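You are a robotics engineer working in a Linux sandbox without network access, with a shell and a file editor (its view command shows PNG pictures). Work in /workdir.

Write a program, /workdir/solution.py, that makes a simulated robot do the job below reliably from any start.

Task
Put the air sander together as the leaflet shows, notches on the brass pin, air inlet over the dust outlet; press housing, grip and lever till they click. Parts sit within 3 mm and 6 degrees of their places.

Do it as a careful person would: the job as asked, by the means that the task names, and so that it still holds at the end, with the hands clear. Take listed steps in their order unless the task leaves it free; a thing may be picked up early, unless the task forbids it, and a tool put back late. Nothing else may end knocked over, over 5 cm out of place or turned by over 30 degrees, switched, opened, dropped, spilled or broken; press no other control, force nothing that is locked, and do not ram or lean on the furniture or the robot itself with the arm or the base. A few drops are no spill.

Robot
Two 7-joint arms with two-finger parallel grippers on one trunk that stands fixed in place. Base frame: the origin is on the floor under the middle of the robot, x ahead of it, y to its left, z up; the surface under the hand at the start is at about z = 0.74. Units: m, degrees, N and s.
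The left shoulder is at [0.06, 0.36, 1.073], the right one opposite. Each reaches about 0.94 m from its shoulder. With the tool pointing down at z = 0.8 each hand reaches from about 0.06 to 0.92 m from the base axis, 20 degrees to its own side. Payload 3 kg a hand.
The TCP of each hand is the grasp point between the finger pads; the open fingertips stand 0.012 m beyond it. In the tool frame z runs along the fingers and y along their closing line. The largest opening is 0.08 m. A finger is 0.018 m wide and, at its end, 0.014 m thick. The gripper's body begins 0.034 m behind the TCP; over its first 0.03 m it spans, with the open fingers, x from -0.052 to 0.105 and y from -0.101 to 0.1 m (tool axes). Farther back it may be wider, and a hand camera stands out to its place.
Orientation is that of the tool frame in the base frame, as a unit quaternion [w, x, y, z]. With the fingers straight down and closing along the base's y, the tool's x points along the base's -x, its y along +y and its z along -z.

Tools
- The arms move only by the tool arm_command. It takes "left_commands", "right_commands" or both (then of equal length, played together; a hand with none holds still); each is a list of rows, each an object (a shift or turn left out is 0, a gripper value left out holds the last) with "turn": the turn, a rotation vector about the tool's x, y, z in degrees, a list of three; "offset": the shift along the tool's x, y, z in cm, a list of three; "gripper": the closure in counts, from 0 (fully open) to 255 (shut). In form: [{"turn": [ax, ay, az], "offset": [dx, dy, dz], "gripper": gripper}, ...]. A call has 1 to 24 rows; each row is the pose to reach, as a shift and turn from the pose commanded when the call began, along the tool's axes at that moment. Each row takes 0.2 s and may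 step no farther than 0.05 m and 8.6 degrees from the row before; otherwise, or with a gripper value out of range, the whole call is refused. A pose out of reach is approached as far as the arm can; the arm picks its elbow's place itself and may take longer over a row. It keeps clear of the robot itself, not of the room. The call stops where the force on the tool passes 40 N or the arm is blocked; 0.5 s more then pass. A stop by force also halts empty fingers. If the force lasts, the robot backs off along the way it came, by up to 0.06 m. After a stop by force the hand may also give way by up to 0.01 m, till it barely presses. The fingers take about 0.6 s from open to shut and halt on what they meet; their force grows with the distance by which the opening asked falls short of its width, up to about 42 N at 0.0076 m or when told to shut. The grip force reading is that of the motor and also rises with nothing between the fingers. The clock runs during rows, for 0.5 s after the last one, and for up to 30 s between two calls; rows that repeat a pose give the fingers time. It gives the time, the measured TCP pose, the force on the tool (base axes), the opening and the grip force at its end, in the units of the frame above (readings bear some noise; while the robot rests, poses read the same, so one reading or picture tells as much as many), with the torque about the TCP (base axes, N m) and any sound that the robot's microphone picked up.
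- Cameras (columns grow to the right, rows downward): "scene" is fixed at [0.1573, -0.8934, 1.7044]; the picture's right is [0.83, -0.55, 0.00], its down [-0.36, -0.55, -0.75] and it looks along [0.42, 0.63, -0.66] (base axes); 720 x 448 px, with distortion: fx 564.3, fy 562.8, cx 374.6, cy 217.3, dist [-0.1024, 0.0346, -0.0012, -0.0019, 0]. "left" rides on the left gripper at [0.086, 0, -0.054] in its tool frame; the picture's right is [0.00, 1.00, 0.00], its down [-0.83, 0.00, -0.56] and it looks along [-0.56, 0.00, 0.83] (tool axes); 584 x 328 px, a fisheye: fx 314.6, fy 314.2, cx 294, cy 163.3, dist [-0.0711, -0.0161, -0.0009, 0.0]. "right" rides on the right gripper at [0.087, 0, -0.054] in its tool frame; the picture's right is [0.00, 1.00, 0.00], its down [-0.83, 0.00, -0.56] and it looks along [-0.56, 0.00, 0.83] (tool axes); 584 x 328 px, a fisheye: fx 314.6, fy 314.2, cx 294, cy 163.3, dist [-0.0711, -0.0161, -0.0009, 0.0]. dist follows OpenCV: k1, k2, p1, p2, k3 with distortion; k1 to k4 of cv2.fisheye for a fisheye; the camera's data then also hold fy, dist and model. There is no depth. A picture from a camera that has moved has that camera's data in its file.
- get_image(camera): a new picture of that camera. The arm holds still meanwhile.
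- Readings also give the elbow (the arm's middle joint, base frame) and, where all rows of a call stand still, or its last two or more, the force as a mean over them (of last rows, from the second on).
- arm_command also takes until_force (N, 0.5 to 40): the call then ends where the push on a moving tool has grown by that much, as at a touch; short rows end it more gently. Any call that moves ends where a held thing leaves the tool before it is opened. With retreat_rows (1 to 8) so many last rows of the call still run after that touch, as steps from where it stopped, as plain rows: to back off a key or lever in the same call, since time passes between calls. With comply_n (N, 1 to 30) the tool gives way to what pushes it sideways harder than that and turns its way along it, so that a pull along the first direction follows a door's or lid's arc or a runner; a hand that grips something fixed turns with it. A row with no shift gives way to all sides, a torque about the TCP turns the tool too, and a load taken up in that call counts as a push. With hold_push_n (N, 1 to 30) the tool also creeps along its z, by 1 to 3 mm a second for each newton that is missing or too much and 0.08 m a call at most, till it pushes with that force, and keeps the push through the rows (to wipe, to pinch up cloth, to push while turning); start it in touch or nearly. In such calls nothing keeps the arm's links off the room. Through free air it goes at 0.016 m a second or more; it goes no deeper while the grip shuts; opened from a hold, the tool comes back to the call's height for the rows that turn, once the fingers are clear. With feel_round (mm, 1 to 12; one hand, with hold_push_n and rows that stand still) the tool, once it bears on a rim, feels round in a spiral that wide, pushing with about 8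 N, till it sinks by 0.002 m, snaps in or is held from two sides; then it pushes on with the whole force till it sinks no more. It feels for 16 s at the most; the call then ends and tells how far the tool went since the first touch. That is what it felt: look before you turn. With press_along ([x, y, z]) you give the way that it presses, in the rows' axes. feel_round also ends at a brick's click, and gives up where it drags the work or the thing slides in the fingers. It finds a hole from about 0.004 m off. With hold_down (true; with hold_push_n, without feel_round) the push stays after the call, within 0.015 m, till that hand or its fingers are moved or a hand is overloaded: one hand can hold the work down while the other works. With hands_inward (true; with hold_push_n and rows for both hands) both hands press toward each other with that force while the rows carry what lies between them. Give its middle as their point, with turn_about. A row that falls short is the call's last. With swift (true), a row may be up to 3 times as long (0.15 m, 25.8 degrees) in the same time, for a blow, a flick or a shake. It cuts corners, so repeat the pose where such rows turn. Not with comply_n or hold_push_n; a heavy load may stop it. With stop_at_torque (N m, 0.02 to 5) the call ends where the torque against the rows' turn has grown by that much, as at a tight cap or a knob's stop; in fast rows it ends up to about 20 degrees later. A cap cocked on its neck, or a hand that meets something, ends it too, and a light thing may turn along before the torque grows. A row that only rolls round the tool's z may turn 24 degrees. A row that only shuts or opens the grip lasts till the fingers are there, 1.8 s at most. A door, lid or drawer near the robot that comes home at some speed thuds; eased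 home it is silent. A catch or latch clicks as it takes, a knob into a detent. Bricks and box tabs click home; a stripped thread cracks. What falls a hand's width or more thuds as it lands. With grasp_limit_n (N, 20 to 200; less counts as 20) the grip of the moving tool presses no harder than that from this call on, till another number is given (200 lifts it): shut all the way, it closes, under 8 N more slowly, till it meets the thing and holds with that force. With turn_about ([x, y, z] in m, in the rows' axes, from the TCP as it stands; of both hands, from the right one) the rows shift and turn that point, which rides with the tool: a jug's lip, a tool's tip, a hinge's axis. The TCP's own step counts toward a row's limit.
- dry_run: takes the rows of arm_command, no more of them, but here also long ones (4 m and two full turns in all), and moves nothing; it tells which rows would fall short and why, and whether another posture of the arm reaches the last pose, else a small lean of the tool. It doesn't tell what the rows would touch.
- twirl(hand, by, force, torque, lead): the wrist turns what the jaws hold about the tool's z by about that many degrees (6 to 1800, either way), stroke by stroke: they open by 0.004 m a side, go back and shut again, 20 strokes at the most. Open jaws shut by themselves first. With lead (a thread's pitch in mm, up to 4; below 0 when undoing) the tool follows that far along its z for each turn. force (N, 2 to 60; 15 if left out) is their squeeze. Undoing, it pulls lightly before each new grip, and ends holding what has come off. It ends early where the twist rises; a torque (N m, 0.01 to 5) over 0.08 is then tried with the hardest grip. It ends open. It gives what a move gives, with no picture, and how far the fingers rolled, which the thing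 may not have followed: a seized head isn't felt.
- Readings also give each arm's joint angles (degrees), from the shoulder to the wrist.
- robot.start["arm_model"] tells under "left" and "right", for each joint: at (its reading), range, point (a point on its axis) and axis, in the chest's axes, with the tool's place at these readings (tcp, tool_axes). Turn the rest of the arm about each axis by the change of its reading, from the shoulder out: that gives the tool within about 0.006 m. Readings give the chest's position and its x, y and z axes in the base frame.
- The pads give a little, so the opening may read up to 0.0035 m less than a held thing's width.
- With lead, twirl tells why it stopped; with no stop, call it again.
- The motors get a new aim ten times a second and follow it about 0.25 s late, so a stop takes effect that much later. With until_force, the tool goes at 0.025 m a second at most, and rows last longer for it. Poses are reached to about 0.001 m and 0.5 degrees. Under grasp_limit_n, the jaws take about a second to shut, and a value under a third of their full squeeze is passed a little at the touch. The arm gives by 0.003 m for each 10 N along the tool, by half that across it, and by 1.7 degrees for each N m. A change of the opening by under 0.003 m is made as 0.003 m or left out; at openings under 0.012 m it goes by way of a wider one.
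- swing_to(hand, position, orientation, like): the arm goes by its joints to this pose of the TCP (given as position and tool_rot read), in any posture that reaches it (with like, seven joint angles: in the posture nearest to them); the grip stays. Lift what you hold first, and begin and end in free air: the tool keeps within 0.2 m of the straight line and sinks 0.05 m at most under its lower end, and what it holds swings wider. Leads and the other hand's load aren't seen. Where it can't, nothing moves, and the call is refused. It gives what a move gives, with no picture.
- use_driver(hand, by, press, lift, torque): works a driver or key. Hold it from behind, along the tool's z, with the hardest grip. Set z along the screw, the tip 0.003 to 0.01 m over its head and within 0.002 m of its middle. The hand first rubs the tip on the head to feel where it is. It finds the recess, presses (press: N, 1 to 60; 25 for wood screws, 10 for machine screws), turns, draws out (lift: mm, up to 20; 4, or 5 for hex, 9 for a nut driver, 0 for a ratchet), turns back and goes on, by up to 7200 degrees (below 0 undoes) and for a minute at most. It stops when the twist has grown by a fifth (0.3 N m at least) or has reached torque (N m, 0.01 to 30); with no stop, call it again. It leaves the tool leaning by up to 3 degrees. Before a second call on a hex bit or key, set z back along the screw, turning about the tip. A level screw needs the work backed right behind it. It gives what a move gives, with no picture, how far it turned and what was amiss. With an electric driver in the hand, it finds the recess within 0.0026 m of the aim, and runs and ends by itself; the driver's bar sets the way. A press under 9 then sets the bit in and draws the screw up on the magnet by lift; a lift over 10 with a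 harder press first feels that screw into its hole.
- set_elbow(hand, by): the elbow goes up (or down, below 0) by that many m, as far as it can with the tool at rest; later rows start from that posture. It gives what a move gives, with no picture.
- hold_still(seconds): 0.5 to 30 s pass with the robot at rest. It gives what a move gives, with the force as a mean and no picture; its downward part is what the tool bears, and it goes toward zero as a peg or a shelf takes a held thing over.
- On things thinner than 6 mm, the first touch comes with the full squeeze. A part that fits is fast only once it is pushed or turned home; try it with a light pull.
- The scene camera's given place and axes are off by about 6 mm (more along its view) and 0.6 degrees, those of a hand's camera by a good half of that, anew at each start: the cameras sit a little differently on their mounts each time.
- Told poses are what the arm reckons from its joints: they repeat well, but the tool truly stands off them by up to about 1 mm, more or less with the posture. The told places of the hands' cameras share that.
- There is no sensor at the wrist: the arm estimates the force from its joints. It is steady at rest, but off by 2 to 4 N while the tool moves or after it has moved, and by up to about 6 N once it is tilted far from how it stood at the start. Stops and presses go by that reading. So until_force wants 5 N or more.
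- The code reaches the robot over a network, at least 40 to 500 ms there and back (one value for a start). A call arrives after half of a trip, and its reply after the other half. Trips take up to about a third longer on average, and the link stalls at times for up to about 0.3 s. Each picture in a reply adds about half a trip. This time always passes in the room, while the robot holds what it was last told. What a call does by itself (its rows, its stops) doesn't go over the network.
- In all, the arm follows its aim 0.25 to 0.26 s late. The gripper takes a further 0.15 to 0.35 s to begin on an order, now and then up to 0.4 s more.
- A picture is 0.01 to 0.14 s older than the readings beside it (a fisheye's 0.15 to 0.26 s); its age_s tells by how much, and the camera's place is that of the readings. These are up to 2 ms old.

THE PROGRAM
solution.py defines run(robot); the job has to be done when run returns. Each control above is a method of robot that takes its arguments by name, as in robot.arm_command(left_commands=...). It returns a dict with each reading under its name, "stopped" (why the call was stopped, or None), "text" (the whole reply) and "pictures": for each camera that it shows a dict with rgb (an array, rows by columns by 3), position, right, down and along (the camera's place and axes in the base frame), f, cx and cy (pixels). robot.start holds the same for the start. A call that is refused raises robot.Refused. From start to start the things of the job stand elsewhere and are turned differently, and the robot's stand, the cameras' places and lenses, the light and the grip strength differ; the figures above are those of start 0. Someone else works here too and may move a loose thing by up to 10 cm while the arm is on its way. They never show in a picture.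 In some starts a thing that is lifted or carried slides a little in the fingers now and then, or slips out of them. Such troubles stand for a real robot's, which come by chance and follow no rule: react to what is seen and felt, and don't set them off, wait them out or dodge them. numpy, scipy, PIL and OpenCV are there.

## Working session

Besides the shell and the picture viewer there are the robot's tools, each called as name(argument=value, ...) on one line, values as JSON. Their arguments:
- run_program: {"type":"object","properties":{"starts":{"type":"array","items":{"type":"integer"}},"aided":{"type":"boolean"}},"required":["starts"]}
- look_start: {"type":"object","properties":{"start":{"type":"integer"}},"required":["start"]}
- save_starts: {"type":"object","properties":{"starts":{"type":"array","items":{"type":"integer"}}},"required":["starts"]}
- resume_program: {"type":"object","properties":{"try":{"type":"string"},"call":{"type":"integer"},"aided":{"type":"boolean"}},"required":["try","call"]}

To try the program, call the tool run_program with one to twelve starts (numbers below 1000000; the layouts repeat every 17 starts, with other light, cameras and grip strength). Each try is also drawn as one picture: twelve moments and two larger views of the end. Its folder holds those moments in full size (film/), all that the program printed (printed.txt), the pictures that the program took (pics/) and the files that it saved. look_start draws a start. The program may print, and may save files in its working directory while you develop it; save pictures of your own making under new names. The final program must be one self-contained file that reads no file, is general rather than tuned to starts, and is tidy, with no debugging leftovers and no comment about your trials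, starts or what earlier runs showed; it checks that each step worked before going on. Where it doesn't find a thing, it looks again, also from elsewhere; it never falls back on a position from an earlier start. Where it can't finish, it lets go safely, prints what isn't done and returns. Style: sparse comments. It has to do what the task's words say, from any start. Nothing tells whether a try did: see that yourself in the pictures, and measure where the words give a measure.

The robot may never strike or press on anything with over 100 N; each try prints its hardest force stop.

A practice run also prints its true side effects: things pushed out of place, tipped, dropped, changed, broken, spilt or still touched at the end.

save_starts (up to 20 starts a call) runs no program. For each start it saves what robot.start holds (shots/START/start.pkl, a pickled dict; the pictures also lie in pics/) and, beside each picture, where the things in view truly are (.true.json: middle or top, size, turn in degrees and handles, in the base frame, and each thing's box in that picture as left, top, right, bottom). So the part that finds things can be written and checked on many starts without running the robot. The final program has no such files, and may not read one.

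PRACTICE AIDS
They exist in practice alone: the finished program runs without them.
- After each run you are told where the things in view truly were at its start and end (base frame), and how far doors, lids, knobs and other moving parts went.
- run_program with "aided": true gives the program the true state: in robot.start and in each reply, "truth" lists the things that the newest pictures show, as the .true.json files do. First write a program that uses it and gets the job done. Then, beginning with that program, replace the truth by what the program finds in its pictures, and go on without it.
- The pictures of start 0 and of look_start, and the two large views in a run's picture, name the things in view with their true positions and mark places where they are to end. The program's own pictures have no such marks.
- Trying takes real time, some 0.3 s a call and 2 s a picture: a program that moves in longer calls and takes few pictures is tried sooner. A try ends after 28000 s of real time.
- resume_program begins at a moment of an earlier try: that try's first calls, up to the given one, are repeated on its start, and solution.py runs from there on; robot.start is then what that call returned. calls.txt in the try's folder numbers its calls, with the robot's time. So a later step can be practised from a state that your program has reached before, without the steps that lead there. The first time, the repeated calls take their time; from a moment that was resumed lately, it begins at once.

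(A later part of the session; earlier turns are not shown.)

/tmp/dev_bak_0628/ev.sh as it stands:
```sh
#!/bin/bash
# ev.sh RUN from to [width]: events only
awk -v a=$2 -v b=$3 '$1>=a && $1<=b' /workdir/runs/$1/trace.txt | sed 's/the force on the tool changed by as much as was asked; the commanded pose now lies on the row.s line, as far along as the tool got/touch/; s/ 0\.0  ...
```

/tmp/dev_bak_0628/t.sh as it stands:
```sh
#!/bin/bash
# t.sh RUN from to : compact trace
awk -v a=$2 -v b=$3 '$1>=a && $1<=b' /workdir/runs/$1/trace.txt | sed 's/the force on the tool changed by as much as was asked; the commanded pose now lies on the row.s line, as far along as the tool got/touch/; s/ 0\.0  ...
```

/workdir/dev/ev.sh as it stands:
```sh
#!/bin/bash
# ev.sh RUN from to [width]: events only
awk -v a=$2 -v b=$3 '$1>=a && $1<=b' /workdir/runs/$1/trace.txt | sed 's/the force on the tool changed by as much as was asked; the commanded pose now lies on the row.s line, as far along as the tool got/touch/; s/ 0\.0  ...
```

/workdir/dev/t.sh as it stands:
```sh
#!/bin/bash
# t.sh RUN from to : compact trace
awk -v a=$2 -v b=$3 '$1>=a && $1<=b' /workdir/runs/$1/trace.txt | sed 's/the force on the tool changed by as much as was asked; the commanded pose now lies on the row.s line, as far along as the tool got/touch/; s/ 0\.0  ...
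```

View /workdir/runs/022_start7/film.png

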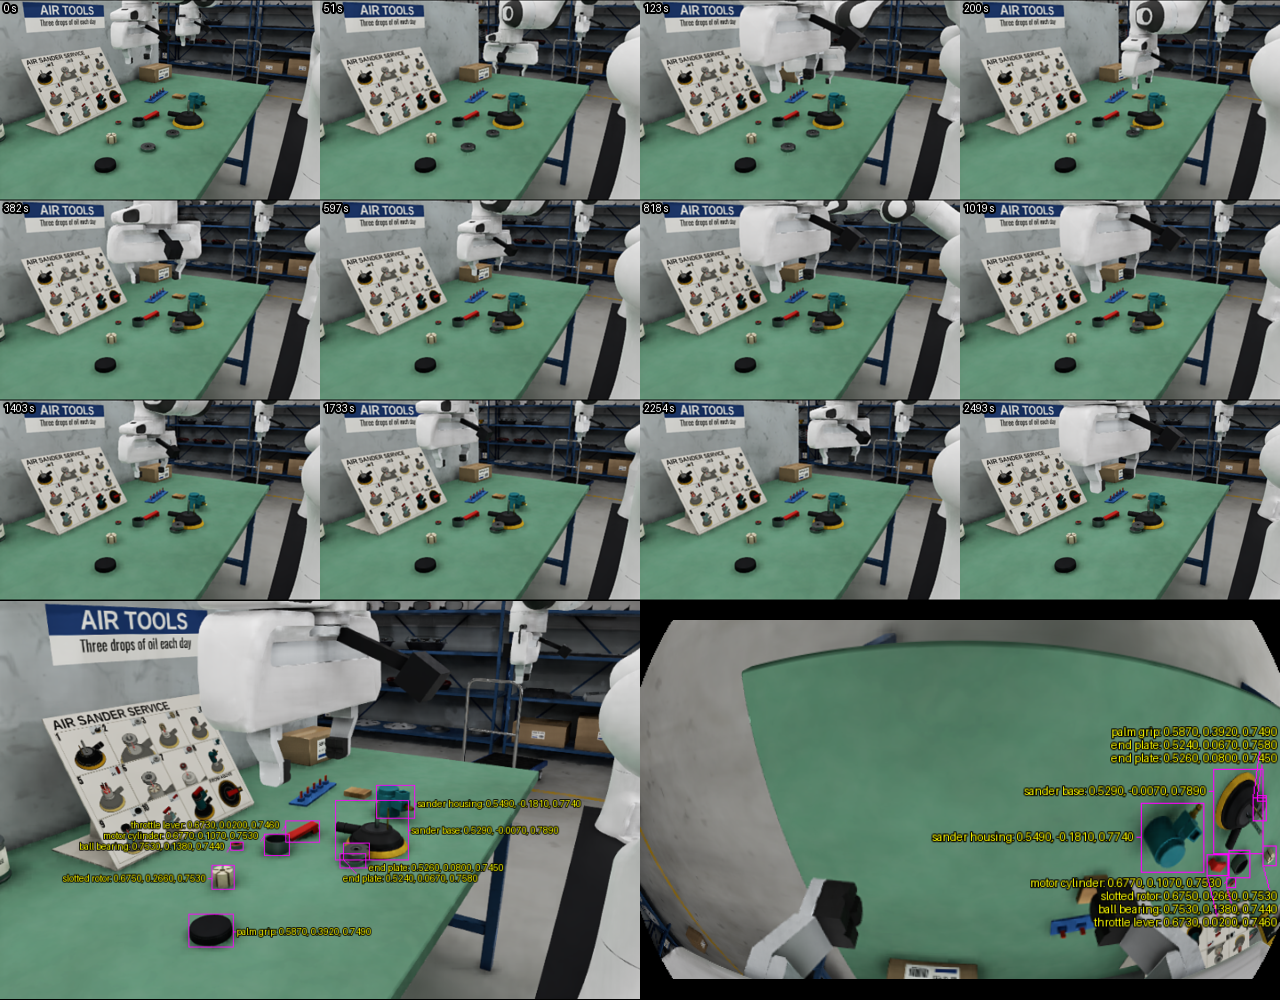

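```bash
cd /workdir/dev; ./ev.sh 022_start7 0 205 | cut -c1-200 | head -50; cat pics.py; cat m4_find.py
```

```text
 0 > survey 
 86 > pick plate[541 244 740 | 11.6] left Grip([0 0 15 | -20.0] w47/68 c2 0)
 107 ! heard: thud
 108 CHAOS drop plate [524 60 940 | -13 0 0.1]
 108 X advance Dropped('the plate has slipped out of the fingers')
 119 > search plate
 131 > relocate plate[521 114 740 | 136.2] (view127 view131)
 131 locate plate -> ([522 114 739 | 107.8] 0.92)
 131 = relocate -> True
 135 > pick plate[521 114 740 | 133.8] left Grip([0 0 15 | 150.0] w47/68 c10 0)
 149 ! heard: thud
 150 CHAOS drop plate [519 49 940 | -144 0 0.1]
 150 X advance Dropped('the plate has slipped out of the fingers')
 161 > search plate
 180 > relocate plate[535 87 758 | 0 0 90.0] (view176 view180)
 180 locate plate -> ([521 71 757 | -78.1] 0.32)
 180 = relocate -> False
 184 > relocate plate[535 87 758 | 0 0 90.0] (view180 view184)
 184 locate plate -> ([525 80 739 | 36.5] 0.89)
 184 = relocate -> True
 184 = inspect -> False
 192 > relocate plate[457 49 870 | 0 0 90.0] (view188 view192)
 192 locate plate -> (None 0.00)
 192 = relocate -> False
 196 > relocate plate[457 49 870 | 0 0 90.0] (view192 view196)
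 196 locate plate -> ([423 69 818 | -105.5] 0.10)
 196 = relocate -> False
 196 = inspect -> False
 205 > relocate plate[325 123 775 | 0 0 90.0] (view201 view205)
 205 locate plate -> ([267 106 789 | 55.8] 0.01)
 205 = relocate -> False
import sys
from dv import *
def logviews(run,cals=None):
    L=pickle.load(open(f'/workdir/runs/{run}/log.pkl','rb'));V={}
    for l in L:
        if l['kind']=='pic' and l['cam']!='scene':
            h=l['cam'];m=l.get('mounting',np.zeros(6)) if cals is None else cals[h]
            v=View(l['pic'],np.array(l['state'][h+'_position'])-l.get('dz',0)*UP,l['state'][h+'_opening'],m);v.tag=l['tag'];v.side=h;v.n=l['n'];v.truth=l.get('truth');v.run=run
            for k in('base','stack','load','loose'): setattr(v,k,l.get(k))
            V[l['n']]=v
    return V
def crop(v,z=2,size=(320,300),centre=None,g=.75):
    c=np.array(centre if centre is not None else (294,185.));W,H=size
    M=np.array([[-z,0,W/2+z*c[0]],[0,-z,H/2+z*c[1]]])
    im=cv2.warpAffine((255*(v.image.clip(0,255)/255)**g)[...,::-1].astype(np.uint8),M,(W,H),flags=cv2.INTER_CUBIC)
    cv2.putText(im,f'{v.run[4:]} {v.n} {v.tag}',(3,13),0,.42,(255,255,0),1);return im
def pick_views(specs):
    out=[]
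    for spec in specs:
        run,sel=spec.split(':');V=logviews(run);sel=sel.split(',')
        out+=[v for n,v in V.items() if any((s.isdigit() and int(s)==n) or (not s.isdigit() and s in v.tag) for s in sel)]
    return out
if __name__=='__main__':
    z=float(sys.argv[1]);cols=int(sys.argv[2]);vs=pick_views(sys.argv[3:])
    W=1600//cols
    sheet([crop(v,z,(W,min(int(W*.95),int(328*z))),(294,164 if W*.95>=328*z else 180)) for v in vs[:24]],cols)


# ---------------------------------------------------------------- finding things on the bench

TABLE = 0.74
CELL = 2 * MM
COUNTS = {'base': 1, 'plate': 2, 'rotor': 1, 'cylinder': 1, 'vane': 5, 'bearing': 1, 'housing': 1, 'grip': 1, 'lever': 1}
REVERSIBLE = ('plate', 'vane', 'rotor', 'cylinder', 'bearing')
RESTING = {'lever': shift(z=2.2 * MM) @ turn(0, -14)}
COLOURS = {'plate': 'grey', 'rotor': 'cream', 'cylinder': 'dull', 'vane': 'red', 'bearing': 'red', 'housing': 'teal',
           'grip': 'black', 'lever': 'red'}

# Colour, inner and outer radius, height, and the least share of that ring that shows the colour.
TEMPLATES = {
    'base': [('yellow', 55, 63, 7, 0.25), ('black', 36, 50, 25, 0.5), ('mat', 68, 78, 0, 0.3)],
    'plate': [('grey', 12, 22, 9, 0.7), ('mat', 31, 37, 7, 0.45)],
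    'rotor': [('cream', 6, 16, 25, 0.4), ('mat', 24, 30, 25, 0.4)],
    'cylinder': [('shade', 0, 17, 25, 0.5), ('rim', 20, 24, 25, 0.2), ('mat', 31, 37, 25, 0.4)],
    'bearing': [('red', 6, 11, 9, 0.25), ('mat', 18, 25, 7, 0.55)],
    'housing': [('teal', 0, 23, 65, 0.75), ('teal', 0, 28, 50, 0.7), ('teal', 0, 27, 7, 0.6), ('mat', 36, 44, 25, 0.25)],
    'grip': [('black', 0, 28, 15, 0.75), ('mat', 36, 42, 9, 0.45)],
    'lever': [('red', 0, 11, 15, 0.7), ('mat', 42, 50, 9, 0.4)],
}
STAND_TEMPLATE = [('blue', 0, 20, 7, 0.6), ('mat', 34, 42, 7, 0.15)]


class Plan:
    """A view's colours seen straight from above, on level planes."""

    def __init__(self, view, xs, ys, hidden=()):
        self.view = view
        self.grid = np.stack(np.meshgrid(xs, ys, indexing='ij'), -1)
        self.classes = dict(view.colours, clear=view.unhidden(hidden, view.clear))
        self.planes = {}

    def layer(self, name, z):
        if z not in self.planes:
            self.planes[z] = self.view.project(np.dstack([self.grid, np.full(self.grid.shape[:2], TABLE + z * MM)]))
        return in_mask(self.classes[name] & self.classes['clear'], self.planes[z])

    def share(self, name, inner, outer, z):
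        steps = np.arange(-(outer // 2), outer // 2 + 1) * CELL / MM
        radius = np.hypot(steps[:, None], steps)
        kernel = ((radius >= inner) & (radius <= outer)).astype(np.float32)
        hits, seen = (cv2.filter2D(self.layer(n, z).astype(np.float32), -1, kernel / kernel.sum(),
                                   borderType=cv2.BORDER_CONSTANT) for n in (name, 'clear'))
        return hits / np.maximum(seen, 0.7)

    def peaks(self, template):
        shares = [self.share(*row[:4]) for row in template]
        score = np.mean(shares, 0) * np.all([s >= row[4] for s, row in zip(shares, template)], 0)
        found = []
        while score.max() > 0 and len(found) < 8:
            at = np.unravel_index(score.argmax(), score.shape)
            found.append(self.grid[at])
            score[np.linalg.norm(self.grid - self.grid[at], axis=2) < 28 * MM] = 0
        return found

    def blob(self, name, z, near):
        """Middle, heading and length (mm) of the patch of this colour that is nearest to a point."""
        labels, _ = ndimage.label(ndimage.binary_closing(self.layer(name, z), iterations=2))
        distance = np.where(labels > 0, np.linalg.norm(self.grid - near, axis=2), np.inf)
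        points = self.grid[labels == labels.flat[distance.argmin()]]
        middle, (length, width), yaw = cv2.minAreaRect((points / MM).astype(np.float32))
        return np.array(middle) * MM, yaw + 90 * (width > length), max(length, width)


def on_table(kind, xy, yaw=0.0):
    return shift(*xy, TABLE) @ turn(yaw) @ RESTING.get(kind, np.eye(4))


def slant(kind, pose):
    """How many degrees a part is from resting in the usual way."""
    angle = lean(pose @ inverse(RESTING.get(kind, np.eye(4))))
    return min(angle, 180 - angle) if kind in REVERSIBLE else angle


def askew(kind, pose):
    return slant(kind, pose) > 8


def solids_of(kind, pose):
    return [carry(pose, solid) for solid in SOLIDS[kind]]


def middle_of(kind):
    return shift(-27 * MM, 0, 16 * MM) if kind == 'lever' else shift(z=HEIGHTS[kind] / 2 * MM)


def turned_over(kind):
    return shift(z=HEIGHTS[kind] * MM) @ turn(0, 0, 180)


def lowest(kind, pose):
    return min(solid[:, 2].min() for solid in solids_of(kind, pose))


def plan_of(view, hidden=()):
    eye = place_of(view.camera)
    middle = eye[:2] + 0.6 * (eye[2] - TABLE) * view.hand[:2, 0]
    span = np.arange(-1, 1, CELL / (0.1 + eye[2] - TABLE)) * (0.1 + eye[2] - TABLE)
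    return Plan(view, middle[0] + span, middle[1] + span, hidden)


def trust_in(view, pose, share):
    return share * min(1.0, 0.3 / np.linalg.norm(place_of(pose) - place_of(view.camera))) ** 2


def find_notch(view, pose, top, hidden=()):
    """Turns a plate's or the cylinder's pose to its notch; also tells how plainly the notch shows."""
    pixels = view.project(carry(pose, np.stack([ring(radius, top, 180) for radius in (21, 22, 23)])))
    seen = in_mask(view.unhidden(hidden, view.clear), pixels).all(0)
    steel = np.log(np.maximum(sample(view.image, pixels) @ STEEL[:3], 0).mean(0) + 15)
    inside = ndimage.uniform_filter1d(steel, 5, mode='wrap')
    dip = np.minimum(np.roll(inside, 7), np.roll(inside, -7)) - inside
    dip[~ndimage.minimum_filter1d(seen, 15, mode='wrap')] = 0
    best = dip.argmax()
    rival = dip[np.abs(wrap(2.0 * (np.arange(180) - best))) > 20].max()
    return pose @ turn(2 * best + 180), float(dip[best] - max(rival, 0))


def settle(kind, pose, view, span=4.0, any_yaw=False, hidden=()):
    """Fits a part that may have slid and turned on what it rests on; gives its pose and the share of its edges seen."""
    spot = shift(*place_of(pose))
    rest = inverse(spot) @ pose
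    shape = placed(partial(silhouette, kind) if askew(kind, pose) else EDGES[kind], rest)
    yaws = {'base': range(0, 360, 8), 'housing': range(0, 360, 8), 'rotor': range(0, 72, 6)}.get(kind, (0,))
    spot = sweep(view, shape, spot, span, yaws if any_yaw else (0,), 0.75 if kind == 'vane' else max(1.0, span / 4), hidden)
    sigma = (4, 4, 1.5 * (askew(kind, pose) and kind != 'vane'), 0, 0, {'vane': 2, 'grip': 0, 'bearing': 0}.get(kind, 6))
    spot, share = fit(shape, spot, [view], sigma, (4, 3, 2), hidden)
    if any_yaw and kind in ('plate', 'cylinder'):
        pose, _ = find_notch(view, spot @ rest, HEIGHTS[kind], hidden)
        spot, share = fit(shape, pose @ inverse(rest), [view], sigma, (3, 2), hidden)
    return spot @ rest, share


def vane_foot(pose, view):
    """An upright pose at the foot of a vane whose top is known; it may lean in its pocket."""
    top = shift(z=25 * MM)
    leaning = max((pose @ top @ turn(0, 0, roll) @ inverse(top) for roll in range(-12, 13, 2)),
                  key=lambda guess: contrast(view, partial(vane_edges, above=9), guess)[0])
    return frame(pose[:3, :3], place_of(leaning))


def detect(view, kinds=tuple(TEMPLATES), hidden=()):
    """All parts in a view that rest the right way up on the mat, as (kind, pose, trust)."""
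    plan, found = plan_of(view, hidden), []
    for kind in kinds:
        for xy in plan.peaks(TEMPLATES[kind]):
            guesses = [on_table(kind, xy)]
            if kind == 'lever':
                xy, yaw, _ = plan.blob('red', 9, xy)
                guesses = [on_table(kind, xy, yaw + flip) @ shift(29 * MM, 0, -7 * MM) for flip in (0, 180)]
                guesses = [on_table(kind, guess[:2, 3], heading(guess)) for guess in guesses]
            fits = [settle(kind, guess, view, 8 if kind == 'lever' else 4, True, hidden) for guess in guesses]
            pose, share = max(fits, key=lambda entry: entry[1] + contrast(view, EDGES[kind], entry[0])[0])
            if share > 0.55:
                found.append((kind, pose, trust_in(view, pose, share)))
    return found


def find_stand(view, known=None, hidden=()):
    """The vane stand's pose and the trust in it; one of its ends has to show unless it is where it was known to be."""
    guesses = [] if known is None else [known]
    plan = plan_of(view)
    for xy in plan.peaks(STAND_TEMPLATE)[:1]:
        xy, yaw, length = plan.blob('blue', 7, xy)
        yaw = yaw if known is None else heading(known) + wrap(yaw - heading(known), 180)
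        guesses += [on_table('stand', xy, yaw) @ shift(end * (200 - length) / 2 * MM) for end in (-1, 1)]
    best = (None, 0.0)
    for guess in guesses:
        pose, share = fit(stand_edges, guess, [view], (5, 5, 0, 0, 0, 3), (10, 6, 3, 2), hidden)
        ends = [view.share('blue', carry(pose, block((x,), range(-18, 19, 4), (6,))), hidden) for x in (-95, 95, -110, 110)]
        ended = (ends[0] > 0.7 and ends[2] < 0.3) or (ends[1] > 0.7 and ends[3] < 0.3)
        if share > 0.7 and ended and not any(end < 0.3 for end in ends[:2]) and trust_in(view, pose, share) > best[1] + 0.03:
            best = (pose, trust_in(view, pose, share))
    return best


def pocket_fill(view, pocket, hidden=()):
    """How much of a vane shows above a pocket, from 0 to 1; not a number where it is out of sight."""
    points = block((-2.5, 0, 2.5), (0,), (12, 15, 19, 23))
    return np.max([view.share('red', carry(pocket @ turn(0, 0, roll), points), hidden) for roll in (-7, 0, 7)])


def in_slot(view, seat, hidden):
    """Whether a vane stands in this slot of the rotor."""
    middle, *flanks = (view.share('red', carry(seat, block(np.linspace(-3, 2.5, 12), (y,), (25,))), hidden)
                       for y in (0, -4.5, 4.5))
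    return middle > 0.75 and any(flank < 0.3 for flank in flanks)


def hunches(kind, views, hidden, near, base):
    """Places where the views agree on a body of a part's colour that rests on something, the likeliest first."""
    step = 4 * MM
    grid = np.moveaxis(np.mgrid[TABLE + step / 2:TABLE + 0.15:step, 0.2:1.0:step, -0.7:0.7:step], 0, -1)[..., [1, 2, 0]]
    shown, seen = np.zeros((2, *grid.shape[:3]), np.uint8)
    for view in views:
        clear = view.unhidden(hidden, view.clear)
        coloured = ndimage.binary_dilation(view.colours[COLOURS[kind]] & clear) & clear
        for level, points in enumerate(grid):
            pixels = view.project(points)
            shown[level] += in_mask(coloured, pixels)
            seen[level] += in_mask(clear, pixels)
    height, by_sander = grid[..., 2] - TABLE, np.linalg.norm(grid[..., :2] - base[:2, 3], axis=-1) < 90 * MM
    agreed = (shown > 0.6 * seen) & ((shown > 1) | (height < 12 * MM)) & ((height < 60 * MM) | by_sander)
    labels, _ = ndimage.label(agreed, np.ones((3, 3, 3)))
    size, found = ConvexHull(SOLIDS[kind][0]).volume / step ** 3 * (0.2 if kind in FACES else 1), []
    for label, box in enumerate(ndimage.find_objects(labels), 1):
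        body = labels[box] == label
        points, bulk = grid[box][body], body.sum() / size
        if points[:, 2].min() < TABLE + 30 * MM or by_sander[box][body].any():
            distance = np.linalg.norm(points.mean(0)[:2] - near[:2])
            score = min(bulk, 1, 8 / bulk) * (shown[box][body] / seen[box][body] * np.minimum(shown[box][body], 3)).mean()
            found.append((score / (1 + (distance / 0.25) ** 2), points.mean(0)))
    return [spot for score, spot in sorted(found, key=lambda entry: -entry[0]) if score > 0.03]


def patches(kind, place, views, hidden):
    """The middle of the body of a part's colour that all views show near a place, and its pixels in each view."""
    masks = [ndimage.binary_fill_holes(view.colours[COLOURS[kind]]) & view.unhidden(hidden, view.clear) for view in views]
    grid = np.moveaxis(np.mgrid[-40:41, -40:41, 0:45], 0, -1) * CELL + (*place[:2], max(TABLE + MM, place[2] - 45 * MM))
    pixels = [view.project(grid) for view in views]
    labels, count = ndimage.label(np.all([in_mask(mask, at) for mask, at in zip(masks, pixels)], 0), np.ones((3, 3, 3)))
    if not count:
        return None, []
    bodies = [labels == label for label in 1 + np.argsort(-np.bincount(labels.ravel())[1:])[:6]]
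    enough = ConvexHull(SOLIDS[kind][0]).volume / CELL ** 3
    body = max(bodies, key=lambda body: min(body.sum(), enough)
               / (1 + (np.linalg.norm(grid[body].mean(0) - place) / 0.04) ** 2))
    found = []
    for mask, at in zip(masks, pixels):
        labels, _ = ndimage.label(mask, np.ones((3, 3)))
        columns, rows = np.round(at[body]).astype(int).T
        found.append(np.argwhere(np.isin(labels, labels[rows, columns]) & mask)[:, ::-1])
    return grid[body].mean(0), found


def rough_poses(kind, middle, views, found):
    """Poses of a part's middle at which it spans the patches found: level ones on each side, then tilted ones."""
    corners = carry(inverse(middle_of(kind)), FACES.get(kind, np.vstack(SOLIDS[kind][:4])))
    ways = ring(1 / MM, 0, 16)[:, :2].T
    extents = np.array([(pixels @ ways).max(0) + 0.4 for pixels in found])

    def misses(points):
        return np.stack([(view.project(points) @ ways).max(-2) for view in views], -2) - extents

    sides = [RESTING.get(kind, np.eye(4)), *(turn(0, *tilt) for tilt in ((0, 180), (0, 90), (0, -90), (90, 0), (-90, 0)))]
    groups = [(np.array([(turn(yaw) @ side)[:3, :3] for yaw in range(0, 360, 15)]), 0.0) for side in sides]
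    groups += [(Rotation.random(150, random_state=seed).as_matrix(), 0.4) for seed in range(6)]
    for rotations, tilt in groups:
        first = misses(corners @ rotations.transpose(0, 2, 1) + middle)
        guesses = []
        for rotation in rotations[np.argsort(np.abs(first + np.roll(first, 8, 2)).sum((1, 2)))[:6]]:
            def off(x):
                return misses(carry(shift(*middle) @ nudge(x) @ frame(rotation), corners)).ravel()

            x = solve(off, np.zeros(6), [8 * MM] * 3 + [tilt, tilt, 0.4], 1.0, 4.0, 8)
            guesses.append((np.abs(off(x)).mean(), shift(*middle) @ nudge(x) @ frame(rotation)))
        yield min(guesses, key=lambda entry: entry[0])[1], tilt > 0


def locate(kind, place, views, hidden=()):
    """Finds a part near a place however it lies, from two or more views; gives its pose and the share of its edges seen."""
    middle, found = patches(kind, place, views, hidden)
    if middle is None:
        return None, 0.0
    fits = []
    for pose, tilted in rough_poses(kind, middle, views, found):
        spot = shift(*place_of(pose))
        rest = inverse(spot) @ pose @ inverse(middle_of(kind))
        shape = placed(partial(silhouette, kind), rest)
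        spot, _ = fit(shape, spot, views, (2, 2, 2, 6 * tilted, 6 * tilted, 6), (5, 3, 2, 2), hidden)
        share = np.mean([fit(shape, spot, [view], (0.5, 0.5, 0, 0, 0, 0), (2, 2), hidden)[1] for view in views])
        gap = (lowest(kind, spot @ rest) - TABLE) / MM
        if gap > -4:
            fits.append((share - 0.12 * tilted - 0.03 * min(abs(gap), 5) * (kind != 'vane'), spot @ rest, share))
    return max(fits, key=lambda entry: entry[0], default=(0, None, 0.0))[1:]


def merge(sightings):
    """One entry for each thing that was seen, the most trusted first."""
    things = []
    for kind, pose, trust in sorted(sightings, key=lambda entry: -entry[2]):
        same = [thing for thing in things if thing[0] == kind and apart(thing[1], pose) < 22 * MM]
        if same:
            same[0][2] += trust
        else:
            things.append([kind, pose, trust])
    kept = []
    for kind, pose, trust in sorted(things, key=lambda entry: -entry[2]):
        if all(apart(pose, other) > 22 * MM for _, other, _ in kept):
            kept.append((kind, pose, trust))
    return kept


def furniture(views, hidden):
    """Points on top of whatever else stands on the bench, solids that fill the tall things, and spots of open mat."""
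    step = 4 * MM
    plans = [Plan(view, np.arange(0.2, 1.2, step), np.arange(-0.7, 0.7, step), hidden) for view in views]
    mat, blue, white, wood, seen = (np.any([plan.layer(name, 0) for plan in plans], 0)
                                    for name in ('mat', 'blue', 'white', 'wood', 'clear'))
    taken = ndimage.binary_opening(seen & ~mat & (np.cumsum(mat, 0) > 5), iterations=2)
    labels, count = ndimage.label(ndimage.binary_opening(taken & ~ndimage.binary_closing(blue, iterations=3), iterations=2))
    tall = (labels > 0) & (np.bincount(labels.ravel())[labels] * step ** 2 > 0.006)
    low = (labels > 0) & (ndimage.mean(wood, labels, range(count + 1))[labels] > 0.4)
    rows = np.arange(len(tall))[:, None]
    front = np.maximum.accumulate(np.where(tall, 0, rows), 0)
    columns = np.arange(tall.shape[1])
    # The leaflet leans back from its white lower edge; other tall things count as upright.
    paper = ndimage.maximum_filter(white, (5, 9))[np.minimum(front + 2, len(tall) - 1), columns]
    height = np.where(tall, np.where(paper, np.clip(1.9 * step * (rows - front - 1.5), 0.004, 0.27), 0.2), 0.016)
    keep = (tall | low) & (columns % 2 == 0) & ((rows - front < 40) & ((rows - front < 20) | (rows % 2 == 0)))
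    open_mat = ndimage.binary_erosion(ndimage.binary_fill_holes(mat) & ~tall & ~low, np.ones((3, 3)), iterations=15)
    tops = np.dstack([plans[0].grid, TABLE + height])
    slices = [tops[keep & tall & (np.abs(columns - middle) <= 4)] for middle in columns[::8]]
    return (tops[keep], [np.vstack([points, points * (1, 1, 0) + TABLE * UP]) for points in slices if len(points)],
            plans[0].grid[::6, ::6][open_mat[::6, ::6]])


def calibrate_camera(views, poses, base):
    """Sets the mounting that these views share so that they all show one base; gives it and the worst view's share."""
    mounting = views[0].mounting
    sigma = [4 * MM] * 3 + [math.radians(0.5)] * 3 + [10 * MM, 10 * MM, 4 * MM, 0, 0, 0.1]
    x = np.concatenate([mounting, np.zeros(6)])
    for scales in ((20, 3, 0.5), (0.5,), (0.5,)):
        marks = []
        for view, pose in zip(views, poses):
            edges, pixels, normals = lay_over(view, bare_base_edges, pose, view.clear)
            marks.append((view, edges[:, :3], normals, *trace(view, edges, pixels, normals, 3)))

        def misses(x, join=np.concatenate):
            mounting[:] = x[:6]
            return join([((view.project(carry(base @ nudge(x[6:]), points)) - found) * normals).sum(1)
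                         for view, points, normals, found, _ in marks])

        for scale in scales:
            x = solve(misses, x, sigma, np.concatenate([mark[4] for mark in marks]), scale)
        share = min(np.mean(np.abs(miss) < 1.5) for miss in misses(x, list))
        poses = [base @ nudge(x[6:])] * len(views)
    return poses[0], float(share)
```

```bash
cd /workdir/dev; ./t.sh 022_start15 84 215 170 | head -150
```

```text
 85 settle plate -> ([547.41 -17.26 740.00 | -145.1] 1.00)
 85 notch view85 -> ([547.41 -17.26 740.00 | -145.1] 0.67)
 85 > pick plate[547.41 -17.26 740.00 | -145.1] right Grip([0.00 0.00 15.50 | -170.0] w47/68 c0.5 0)
 89 settle plate -> ([548.15 -17.30 740.00 | -143.6] 0.98)
 92 = lower 2.50 7 [ 0 0 1000] -> 0.22
 94 fit plate_edges view94 d [0.30 0.01 0.00 | -0.7] 0.94
 95 > insert right lower end plate 0
 99 ! heard: thud
 100 CHAOS drop plate [655.31 6.88 940.00 | 83.3 0.1 0.0]
 100 X aim_point Dropped('the plate has slipped out of the fingers')
 100 X insert Dropped('the plate has slipped out of the fingers')
 100 X advance Dropped('the plate has slipped out of the fingers')
 100 > advance lower end plate
 100 > examine lower end plate
 103 fit base_edges view103 d [0.13 0.09 0.00 | -0.0] 1.00
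 103 fit fitted_edges view103 d [-0.29 -0.19 -6.38 | 0.3 0.0 -0.0] 0.56
 107 fit base_edges view107 d [-0.25 -0.12 0.00 | -0.1] 1.00
 107 fit fitted_edges view107 d [0.18 -0.07 -8.77 | -0.7 -0.0 -0.0] 0.77
 107 = examine -> [698.00 16.59 771.23 | -93.1 -0.0 -0.0]
 107 > advance rotor
 107 > inspect rotor[557.63 56.68 740.00 | 17.1]
 112 settle rotor -> ([559.44 55.39 740.00 | 16.7] 0.99)
 112 > pick rotor[559.44 55.39 740.00 | 16.7] right Grip([0.00 0.00 24.00 | 80.0] w33/54 c0.3 72)
 116 settle rotor -> ([559.63 55.13 740.00 | 16.6] 1.00)
 119 = lower 2.50 7 [ 0 0 1000] -> 0.22
 121 fit rotor_edges view121 d [0.23 0.88 0.00 | 0.0] 0.83
 122 > insert right rotor 72
 127 fit <lambda> view127 d [1.31 -0.00 0.71 | 0.1 2.5 -0.0] 0.71
 127 fit base_edges view127 d [0.02 0.32 0.00 | 0.0] 1.00
 127 = aim_point -> [698.39 16.73 790.00 | -20.4]
 135 = lower 1.50 13 -> -0.23
 137 > advance rotor
 137 > examine rotor
 138 fit base_edges view138 d [-0.36 -0.44 0.00 | -0.4] 1.00
 138 fit fitted_edges view138 d [0.03 0.10 -0.04 | 0.6 0.6 -2.2] 0.17
 142 fit base_edges view142 d [-0.00 0.19 0.00 | 0.1] 1.00
 142 fit fitted_edges view142 d [-0.07 -0.08 -0.40 | -0.7 -0.0 0.0] 0.21
 146 fit base_edges view146 d [-0.06 -0.46 0.00 | 0.0] 1.00
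 146 fit fitted_edges view146 d [-0.15 0.11 -0.60 | 0.2 -0.1 -0.0] 0.24
 146 > search rotor
 158 > follow_hunches rotor (view151 view154 view158)
 158 hunches rotor [[921, 272, 758], [570, -5, 777], [340, -240, 759], [784, -298, 746], [328, 191, 759]]
 158 > inspect rotor[920.52 284.77 757.82 | 0.0 0.0 90.0]
 172 > relocate rotor[920.52 284.77 757.82 | 0.0 0.0 90.0] (view168 view172)
 172 locate rotor -> (None 0.00)
 172 = relocate -> False
 172 > inspect rotor[570.33 7.69 776.63 | 0.0 0.0 90.0]
 183 > relocate rotor[570.33 7.69 776.63 | 0.0 0.0 90.0] (view179 view183)
 183 locate rotor -> (None 0.00)
 183 = relocate -> False
 187 > relocate rotor[570.33 7.69 776.63 | 0.0 0.0 90.0] (view183 view187)
 187 locate rotor -> (None 0.00)
 187 = relocate -> False
 187 > inspect rotor[340.05 -226.97 759.28 | 0.0 0.0 90.0]
 197 > relocate rotor[340.05 -226.97 759.28 | 0.0 0.0 90.0] (view193 view197)
 197 locate rotor -> ([346.46 -273.92 780.67 | -72.6 0.0 90.0] 0.18)
 197 = relocate -> False
 207 > relocate rotor[340.05 -226.97 759.28 | 0.0 0.0 90.0] (view197 view207)
 207 locate rotor -> (None 0.00)
 207 = relocate -> False
 207 > inspect rotor[710.44 16.59 815.00 | -92.7 0.0 90.0]
```

```bash
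cd /workdir/dev; cat m2_view.py | sed -n 1,295p
```

```text
# ---------------------------------------------------------------- pictures

MOUNT = DOWN @ shift(0.0865, 0, -0.054) @ turn(90, 0, -34.2)
MAT = np.array([98.0, 142.0, 114.0])


def finger_solids(opening):
    """Convex pieces of both fingers in the hand's frame."""
    solids = []
    for side in (-1, 1):
        inner = opening / 2 / MM
        tip = block((-9, 9), side * (inner + np.array([0, 16])), (8, -12))
        root = block((-11, 11), side * (inner + np.array([14, 36])), (34,))
        solids += [tip, np.vstack([tip[0::2], root])]
    return solids


def colour_classes(image):
    soft = cv2.GaussianBlur(image, (0, 0), 0.7) + 8
    red, blue = np.log(soft[..., 0] / soft[..., 1]), np.log(soft[..., 2] / soft[..., 1])
    light = soft.mean(2) - 8
    classes = {
        'mat': (np.abs(red + 0.37) < 0.16) & (np.abs(blue + 0.23) < 0.13) & (light > 52),
        'yellow': (blue < -0.6) & (np.abs(red - 0.2) < 0.35) & (light > 42),
        'black': (light < 45) & (red > -0.2) & (blue > -0.15),
        'shade': (light < 48) & (red < -0.2) & (blue < -0.03),
        'grey': (np.abs(red) < 0.18) & (np.abs(blue) < 0.14) & (light > 45),
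        'rim': (np.abs(red) < 0.26) & (np.abs(blue) < 0.16) & (light > 28),
        'cream': (np.abs(red - 0.04) < 0.17) & (blue < -0.04) & (blue > -0.35) & (light > 130),
        'white': (np.abs(red) < 0.2) & (np.abs(blue) < 0.18) & (light > 115),
        'wood': (np.abs(red - 0.25) < 0.17) & (np.abs(blue + 0.38) < 0.2) & (light > 50),
        'red': (red > 0.45) & (light > 25),
        'teal': (red < -0.66) & (np.abs(blue - 0.04) < 0.2),
        'blue': (red < -0.2) & (blue > 0.28),
    }
    return dict(classes, ground=classes['mat'] | classes['blue'], dull=classes['shade'] | classes['rim'],
                plain=~classes['white'] & ~classes['wood'])


class View:
    """A hand camera's picture, colour-balanced on the bench mat."""

    def __init__(self, picture, tcp, opening, mounting):
        self.lens = picture
        self.mounting = mounting
        self.opening = opening
        axes = np.stack([picture['right'], picture['down'], picture['along']], 1)
        self.hand = frame(Rotation.from_matrix(axes).as_matrix() @ MOUNT[:3, :3].T, tcp)
        image = np.asarray(picture['rgb'], np.float32)
        r, g, b = cv2.blur(image, (5, 5))[::4, ::4].reshape(-1, 3).T
        mat = (g > 1.2 * r) & (g < 2.1 * r) & (g > 1.02 * b) & (g > 45)
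        if mat.sum() > 200:
            image = image * (MAT / [np.median(c[mat]) for c in (r, g, b)]).astype(np.float32)
        self.image = image
        self.colours = colour_classes(image)
        self.clear = self.unhidden([carry(self.hand, s) for s in finger_solids(opening)])

    @property
    def camera(self):
        return self.hand @ MOUNT @ nudge(self.mounting)

    def pixels(self, rays):
        lens = self.lens
        radius = np.hypot(rays[..., 0], rays[..., 1]) + 1e-12
        angle = np.minimum(np.arctan2(radius, rays[..., 2]), 1.35)
        bent = angle * np.polyval([*lens['dist'][3::-1], 1.0], angle ** 2) / radius
        return np.stack([lens['f'] * bent * rays[..., 0] + lens['cx'],
                         lens['fy'] * bent * rays[..., 1] + lens['cy']], -1)

    def project(self, points):
        return self.pixels(carry(inverse(self.camera), points))

    def unhidden(self, solids, within=None):
        """Mask of the pixels that none of these convex solids covers."""
        height, width = self.image.shape[:2]
        if within is None:
            rows, columns = np.mgrid[:height, :width]
            lit = np.hypot(columns - self.lens['cx'], rows - self.lens['cy']) < 0.92 * self.lens['f']
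            within = np.pad(lit[3:-3, 3:-3], 3)
        covered = np.zeros((height, width), np.uint8)
        for solid in solids:
            hull = cv2.convexHull(np.round(self.project(solid)).astype(np.int32))
            cv2.fillConvexPoly(covered, hull, 1)
        return within & (cv2.dilate(covered, np.ones((5, 5), np.uint8)) == 0)

    def share(self, colour, points, hidden=()):
        """The share of these points that show a colour; not a number where most of them are out of sight."""
        pixels = self.project(points)
        seen = in_mask(self.unhidden(hidden, self.clear), pixels)
        return in_mask(self.colours[colour], pixels)[seen].mean() if seen.mean() > 0.6 else math.nan


def sample(image, pixels, how=cv2.INTER_LINEAR):
    grid = pixels.reshape(-1, pixels.shape[-2], 2).astype(np.float32)
    values = cv2.remap(image, grid[..., 0], grid[..., 1], how)
    return values.reshape(pixels.shape[:-1] + image.shape[2:])


def in_mask(mask, pixels):
    return sample(mask.astype(np.uint8), pixels, cv2.INTER_NEAREST) > 0


# ---------------------------------------------------------------- model edges
# An edge sample is a row: point, tangent, outward direction, and a cue. The cue weighs
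# red, green and blue so that it drops from the inside of the edge to the outside;
# its last entry is 1 where only the hue counts.

GREY = (1.0, -2.0, 1.0, 1)
RED = (0.5, -0.3, -0.2, 1)
YELLOW = (0.5, 0.0, -0.5, 1)
TEAL = (-0.7, -0.2, 0.9, 1)
BLUE = (-0.2, -0.8, 1.0, 1)
BRIGHT = (0.3, 0.4, 0.3, 0)
DARK = (-0.3, -0.4, -0.3, 0)
CREAM = (0.6, 0.2, 0.0, 0)
NOT_YELLOW = (-0.6, -0.4, 0.0, 0)
STEEL = (1.2, -0.9, 0.8, 0)
PALE = (0.0, 0.5, 0.4, 0)


def cue_value(colours, cues):
    level = 100 / (colours.mean(-1) + 25)
    return (colours * cues[..., :3]).sum(-1) * np.where(cues[..., 3] > 0, level, 1)


def edge_rows(points, tangents, outward, cue):
    return np.hstack([points, *(np.broadcast_to(a, (len(points), np.shape(a)[-1])) for a in (tangents, outward, cue))])


def circle_edge(radius, z, cue, x=0.0, inward=False, count=72):
    outward = ring(1 / MM, 0, count)
    return edge_rows(ring(radius, z, count, x), np.cross(UP, outward), -outward if inward else outward, cue)


def line_edge(start, end, outward, cue, count):
    start, end = np.array(start) * MM, np.array(end) * MM
    points = start + (np.arange(count)[:, None] + 0.5) / count * (end - start)
    return edge_rows(points, unit(end - start), np.array(outward, float), cue)


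def moved(pose, edges):
    rotation = pose[:3, :3].T
    return np.hstack([carry(pose, edges[:, :3]), edges[:, 3:6] @ rotation, edges[:, 6:9] @ rotation, edges[:, 9:]])


def placed(shape, pose):
    """A shape that lies in this pose within the frame."""
    return lambda eye: moved(pose, shape(carry(inverse(pose), eye)))


def outline(solids, eye, cue, spacing=1.5):
    """The silhouette of a union of convex solids, seen from the eye."""
    ahead = unit(np.vstack(solids).mean(0) - eye)
    across = unit(np.cross(ahead, [0.3, 0.5, 0.1]))
    axes = np.stack([across, np.cross(ahead, across)], 1)

    def flat(points):
        return (points - eye) @ axes / ((points - eye) @ ahead)[:, None]

    hulls = []
    for solid in solids:
        corners = solid[cv2.convexHull((flat(solid) * 1000).astype(np.float32), returnPoints=False)[:, 0]]
        side = unit(np.roll(flat(corners), -1, 0) - flat(corners))
        hulls.append((corners, flat(corners), np.stack([side[:, 1], -side[:, 0]], 1)))
    rows = []
    for index, (corners, _, normals) in enumerate(hulls):
        sides = np.roll(corners, -1, 0) - corners
        counts = np.maximum(1, np.round(np.linalg.norm(sides, axis=1) / (spacing * MM))).astype(int)
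        which = np.repeat(np.arange(len(corners)), counts)
        along = np.concatenate([(np.arange(n) + 0.5) / n for n in counts])
        points = corners[which] + along[:, None] * sides[which]
        keep = np.ones(len(points), bool)
        for other, (_, flat_corners, other_normals) in enumerate(hulls):
            if other != index:
                beyond = flat(points) + 0.008 * normals[which]
                keep &= ((beyond[:, None] - flat_corners) * other_normals).sum(2).max(1) > 0
        rows.append(edge_rows(points, unit(sides[which]), normals[which] @ axes.T, cue)[keep])
    return np.vstack(rows)


# ---------------------------------------------------------------- fitting a model to pictures

def lay_over(view, shape, pose, clear):
    """The model's visible edge samples with their pixels and pixel normals."""
    to_camera = inverse(view.camera) @ pose
    edges = shape(place_of(inverse(to_camera)))
    seen = moved(to_camera, edges)
    pixels = view.pixels(seen[:, :3])
    tangents = unit(view.pixels(seen[:, :3] + 1e-4 * seen[:, 3:6]) - pixels)
    normals = np.stack([tangents[:, 1], -tangents[:, 0]], 1)
    normals *= np.sign(((view.pixels(seen[:, :3] + 1e-4 * seen[:, 6:9]) - pixels) * normals).sum(1))[:, None]
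    keep = in_mask(clear, pixels) if len(pixels) else np.zeros(0, bool)
    return edges[keep], pixels[keep], normals[keep]


def trace(view, edges, pixels, normals, reach):
    """Finds each sample's edge along its normal; gives the found pixels and their weights."""
    steps = np.arange(-reach - 4, reach + 4.1, 0.5)
    line = pixels[:, None] + steps[:, None] * normals[:, None]
    tangents = normals[:, None, ::-1] * [1, -1]
    colours = sum(sample(view.image, line + k * tangents, cv2.INTER_CUBIC) for k in (-1.2, 0, 1.2)) / 3
    colours = np.maximum(colours, 0)

    def drop(values):
        return -2 * ndimage.gaussian_filter1d(values, 1.7, axis=1, order=1)

    rows = np.arange(len(pixels))
    cued = drop(cue_value(colours, edges[:, None, 9:]))
    best = 8 + (cued * (1 - 0.4 * (steps / reach) ** 2))[:, 8:-8].argmax(1)
    weights = np.clip((cued[rows, best] - 1.5) / 6, 0, 1)
    # The edge itself lies where the two sides' colours mix fastest.
    smooth = ndimage.uniform_filter1d(colours, 3, axis=1)
    mixing = drop((colours * unit(smooth[rows, best - 5] - smooth[rows, best + 5])[:, None]).sum(2))
    for _ in range(3):
        here = mixing[rows, best]
        best = best + (mixing[rows, best + 1] > here) - (mixing[rows, best - 1] > here)
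    before, peak, after = (mixing[rows, best + k] for k in (-1, 0, 1))
    offset = steps[best] + 0.25 * np.clip((before - after) / np.minimum(before - 2 * peak + after, -1e-6), -2, 2)
    return pixels + offset[:, None] * normals, weights


def solve(misses, start, sigma, weights, scale, rounds=4):
    """Robust Gauss-Newton on pixel misses, with a Gaussian pull of each parameter toward zero."""
    x = np.array(start, float)
    free = np.flatnonzero(sigma)
    pull = 1.0 / np.asarray(sigma, float)[free] ** 2
    for _ in range(rounds):
        miss = misses(x)
        slopes = np.stack([(misses(x + 1e-5 * np.eye(len(x))[k]) - miss) / 1e-5 for k in free], 1)
        weight = 0.25 * weights / (1 + (miss / scale) ** 2)
        normal = slopes.T @ (slopes * weight[:, None]) + np.diag(pull)
        x[free] -= np.linalg.solve(normal, slopes.T @ (weight * miss) + pull * x[free])
    return x


def fit(shape, pose, views, sigma, reaches=(8, 5, 3, 2, 2), hidden=(), held=False):
    """Refines a pose (in the hand's frame if held); gives it and the share of its edges that are seen.

    sigma: how far it may be off along (mm) and about (degrees) its own axes; 0 fixes a value.
    """
    sigma = np.concatenate([np.array(sigma[:3]) * MM, np.radians(sigma[3:])])
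    masks = [view.unhidden(hidden, view.clear) if len(hidden) else view.clear for view in views]
    anchors = [view.hand if held else np.eye(4) for view in views]
    x = np.zeros(6)
    for reach in reaches:
        marks = []
        for view, mask, anchor in zip(views, masks, anchors):
            edges, pixels, normals = lay_over(view, shape, anchor @ pose @ nudge(x), mask)
            if len(edges):
                marks.append((view, inverse(view.camera) @ anchor @ pose, edges[:, :3], normals,
                              *trace(view, edges, pixels, normals, reach)))
        if sum(len(mark[2]) for mark in marks) < 12:
            return pose, 0.0

        def misses(x):
            return np.concatenate([((view.pixels(carry(to_camera @ nudge(x), points)) - found) * normals).sum(1)
                                   for view, to_camera, points, normals, found, _ in marks])

        weights = np.concatenate([mark[5] for mark in marks])
        x = solve(misses, x, sigma, weights, max(0.5, reach / 4))
    return pose @ nudge(x), float(np.mean((weights > 0.25) & (np.abs(misses(x)) < 1.2)))


def learn_edges(view, shape, held):
    """A held part's edges in the hand's frame, each set to where it shows in this view."""
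    pose = view.hand @ held
    edges, pixels, normals = lay_over(view, shape, pose, view.clear)
    found, weights = trace(view, edges, pixels, normals, 2)
    off = ((found - pixels) * normals).sum(1)
    rate = ((view.project(carry(pose, edges[:, :3] + MM * edges[:, 6:9])) - pixels) * normals).sum(1)
    edges[:, :3] += (off / np.maximum(rate, 0.3) * MM)[:, None] * edges[:, 6:9]
    return moved(held, edges[(weights > 0.4) & (np.abs(off) < 2) & (rate > 0.3)])


def contrast(view, shape, pose, shifts=((0, 0, 0),), hidden=()):
    """How well the model's edges show when the pose is shifted by each of these (base axes)."""
    mask = view.unhidden(hidden, view.clear) if len(hidden) else view.clear
    edges, _, normals = lay_over(view, shape, pose, mask)
    if len(edges) < 3:
        return np.zeros(len(shifts))
    pixels = view.project(carry(pose, edges[:, :3]) + np.asarray(shifts, float)[:, None])
    inside, outside = (cue_value(sample(view.image, pixels + k * normals), edges[:, 9:]) for k in (-1.5, 1.5))
    return np.tanh((inside - outside) / 25).mean(1)


def sweep(view, shape, pose, span, yaws=(0,), step=1.0, hidden=()):
    """The best of all poses within span mm of this one, turned by any of these yaws."""
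    steps = np.arange(-span, span + step / 2, step) * MM
    shifts = np.array([[x, y, 0] for x in steps for y in steps])
    turned = [frame((turn(yaw) @ pose)[:3, :3], place_of(pose)) for yaw in yaws]
    scores = np.array([contrast(view, shape, candidate, shifts, hidden) for candidate in turned])
    which, where = np.unravel_index(scores.argmax(), scores.shape)
    return shift(*shifts[where]) @ turned[which]
```

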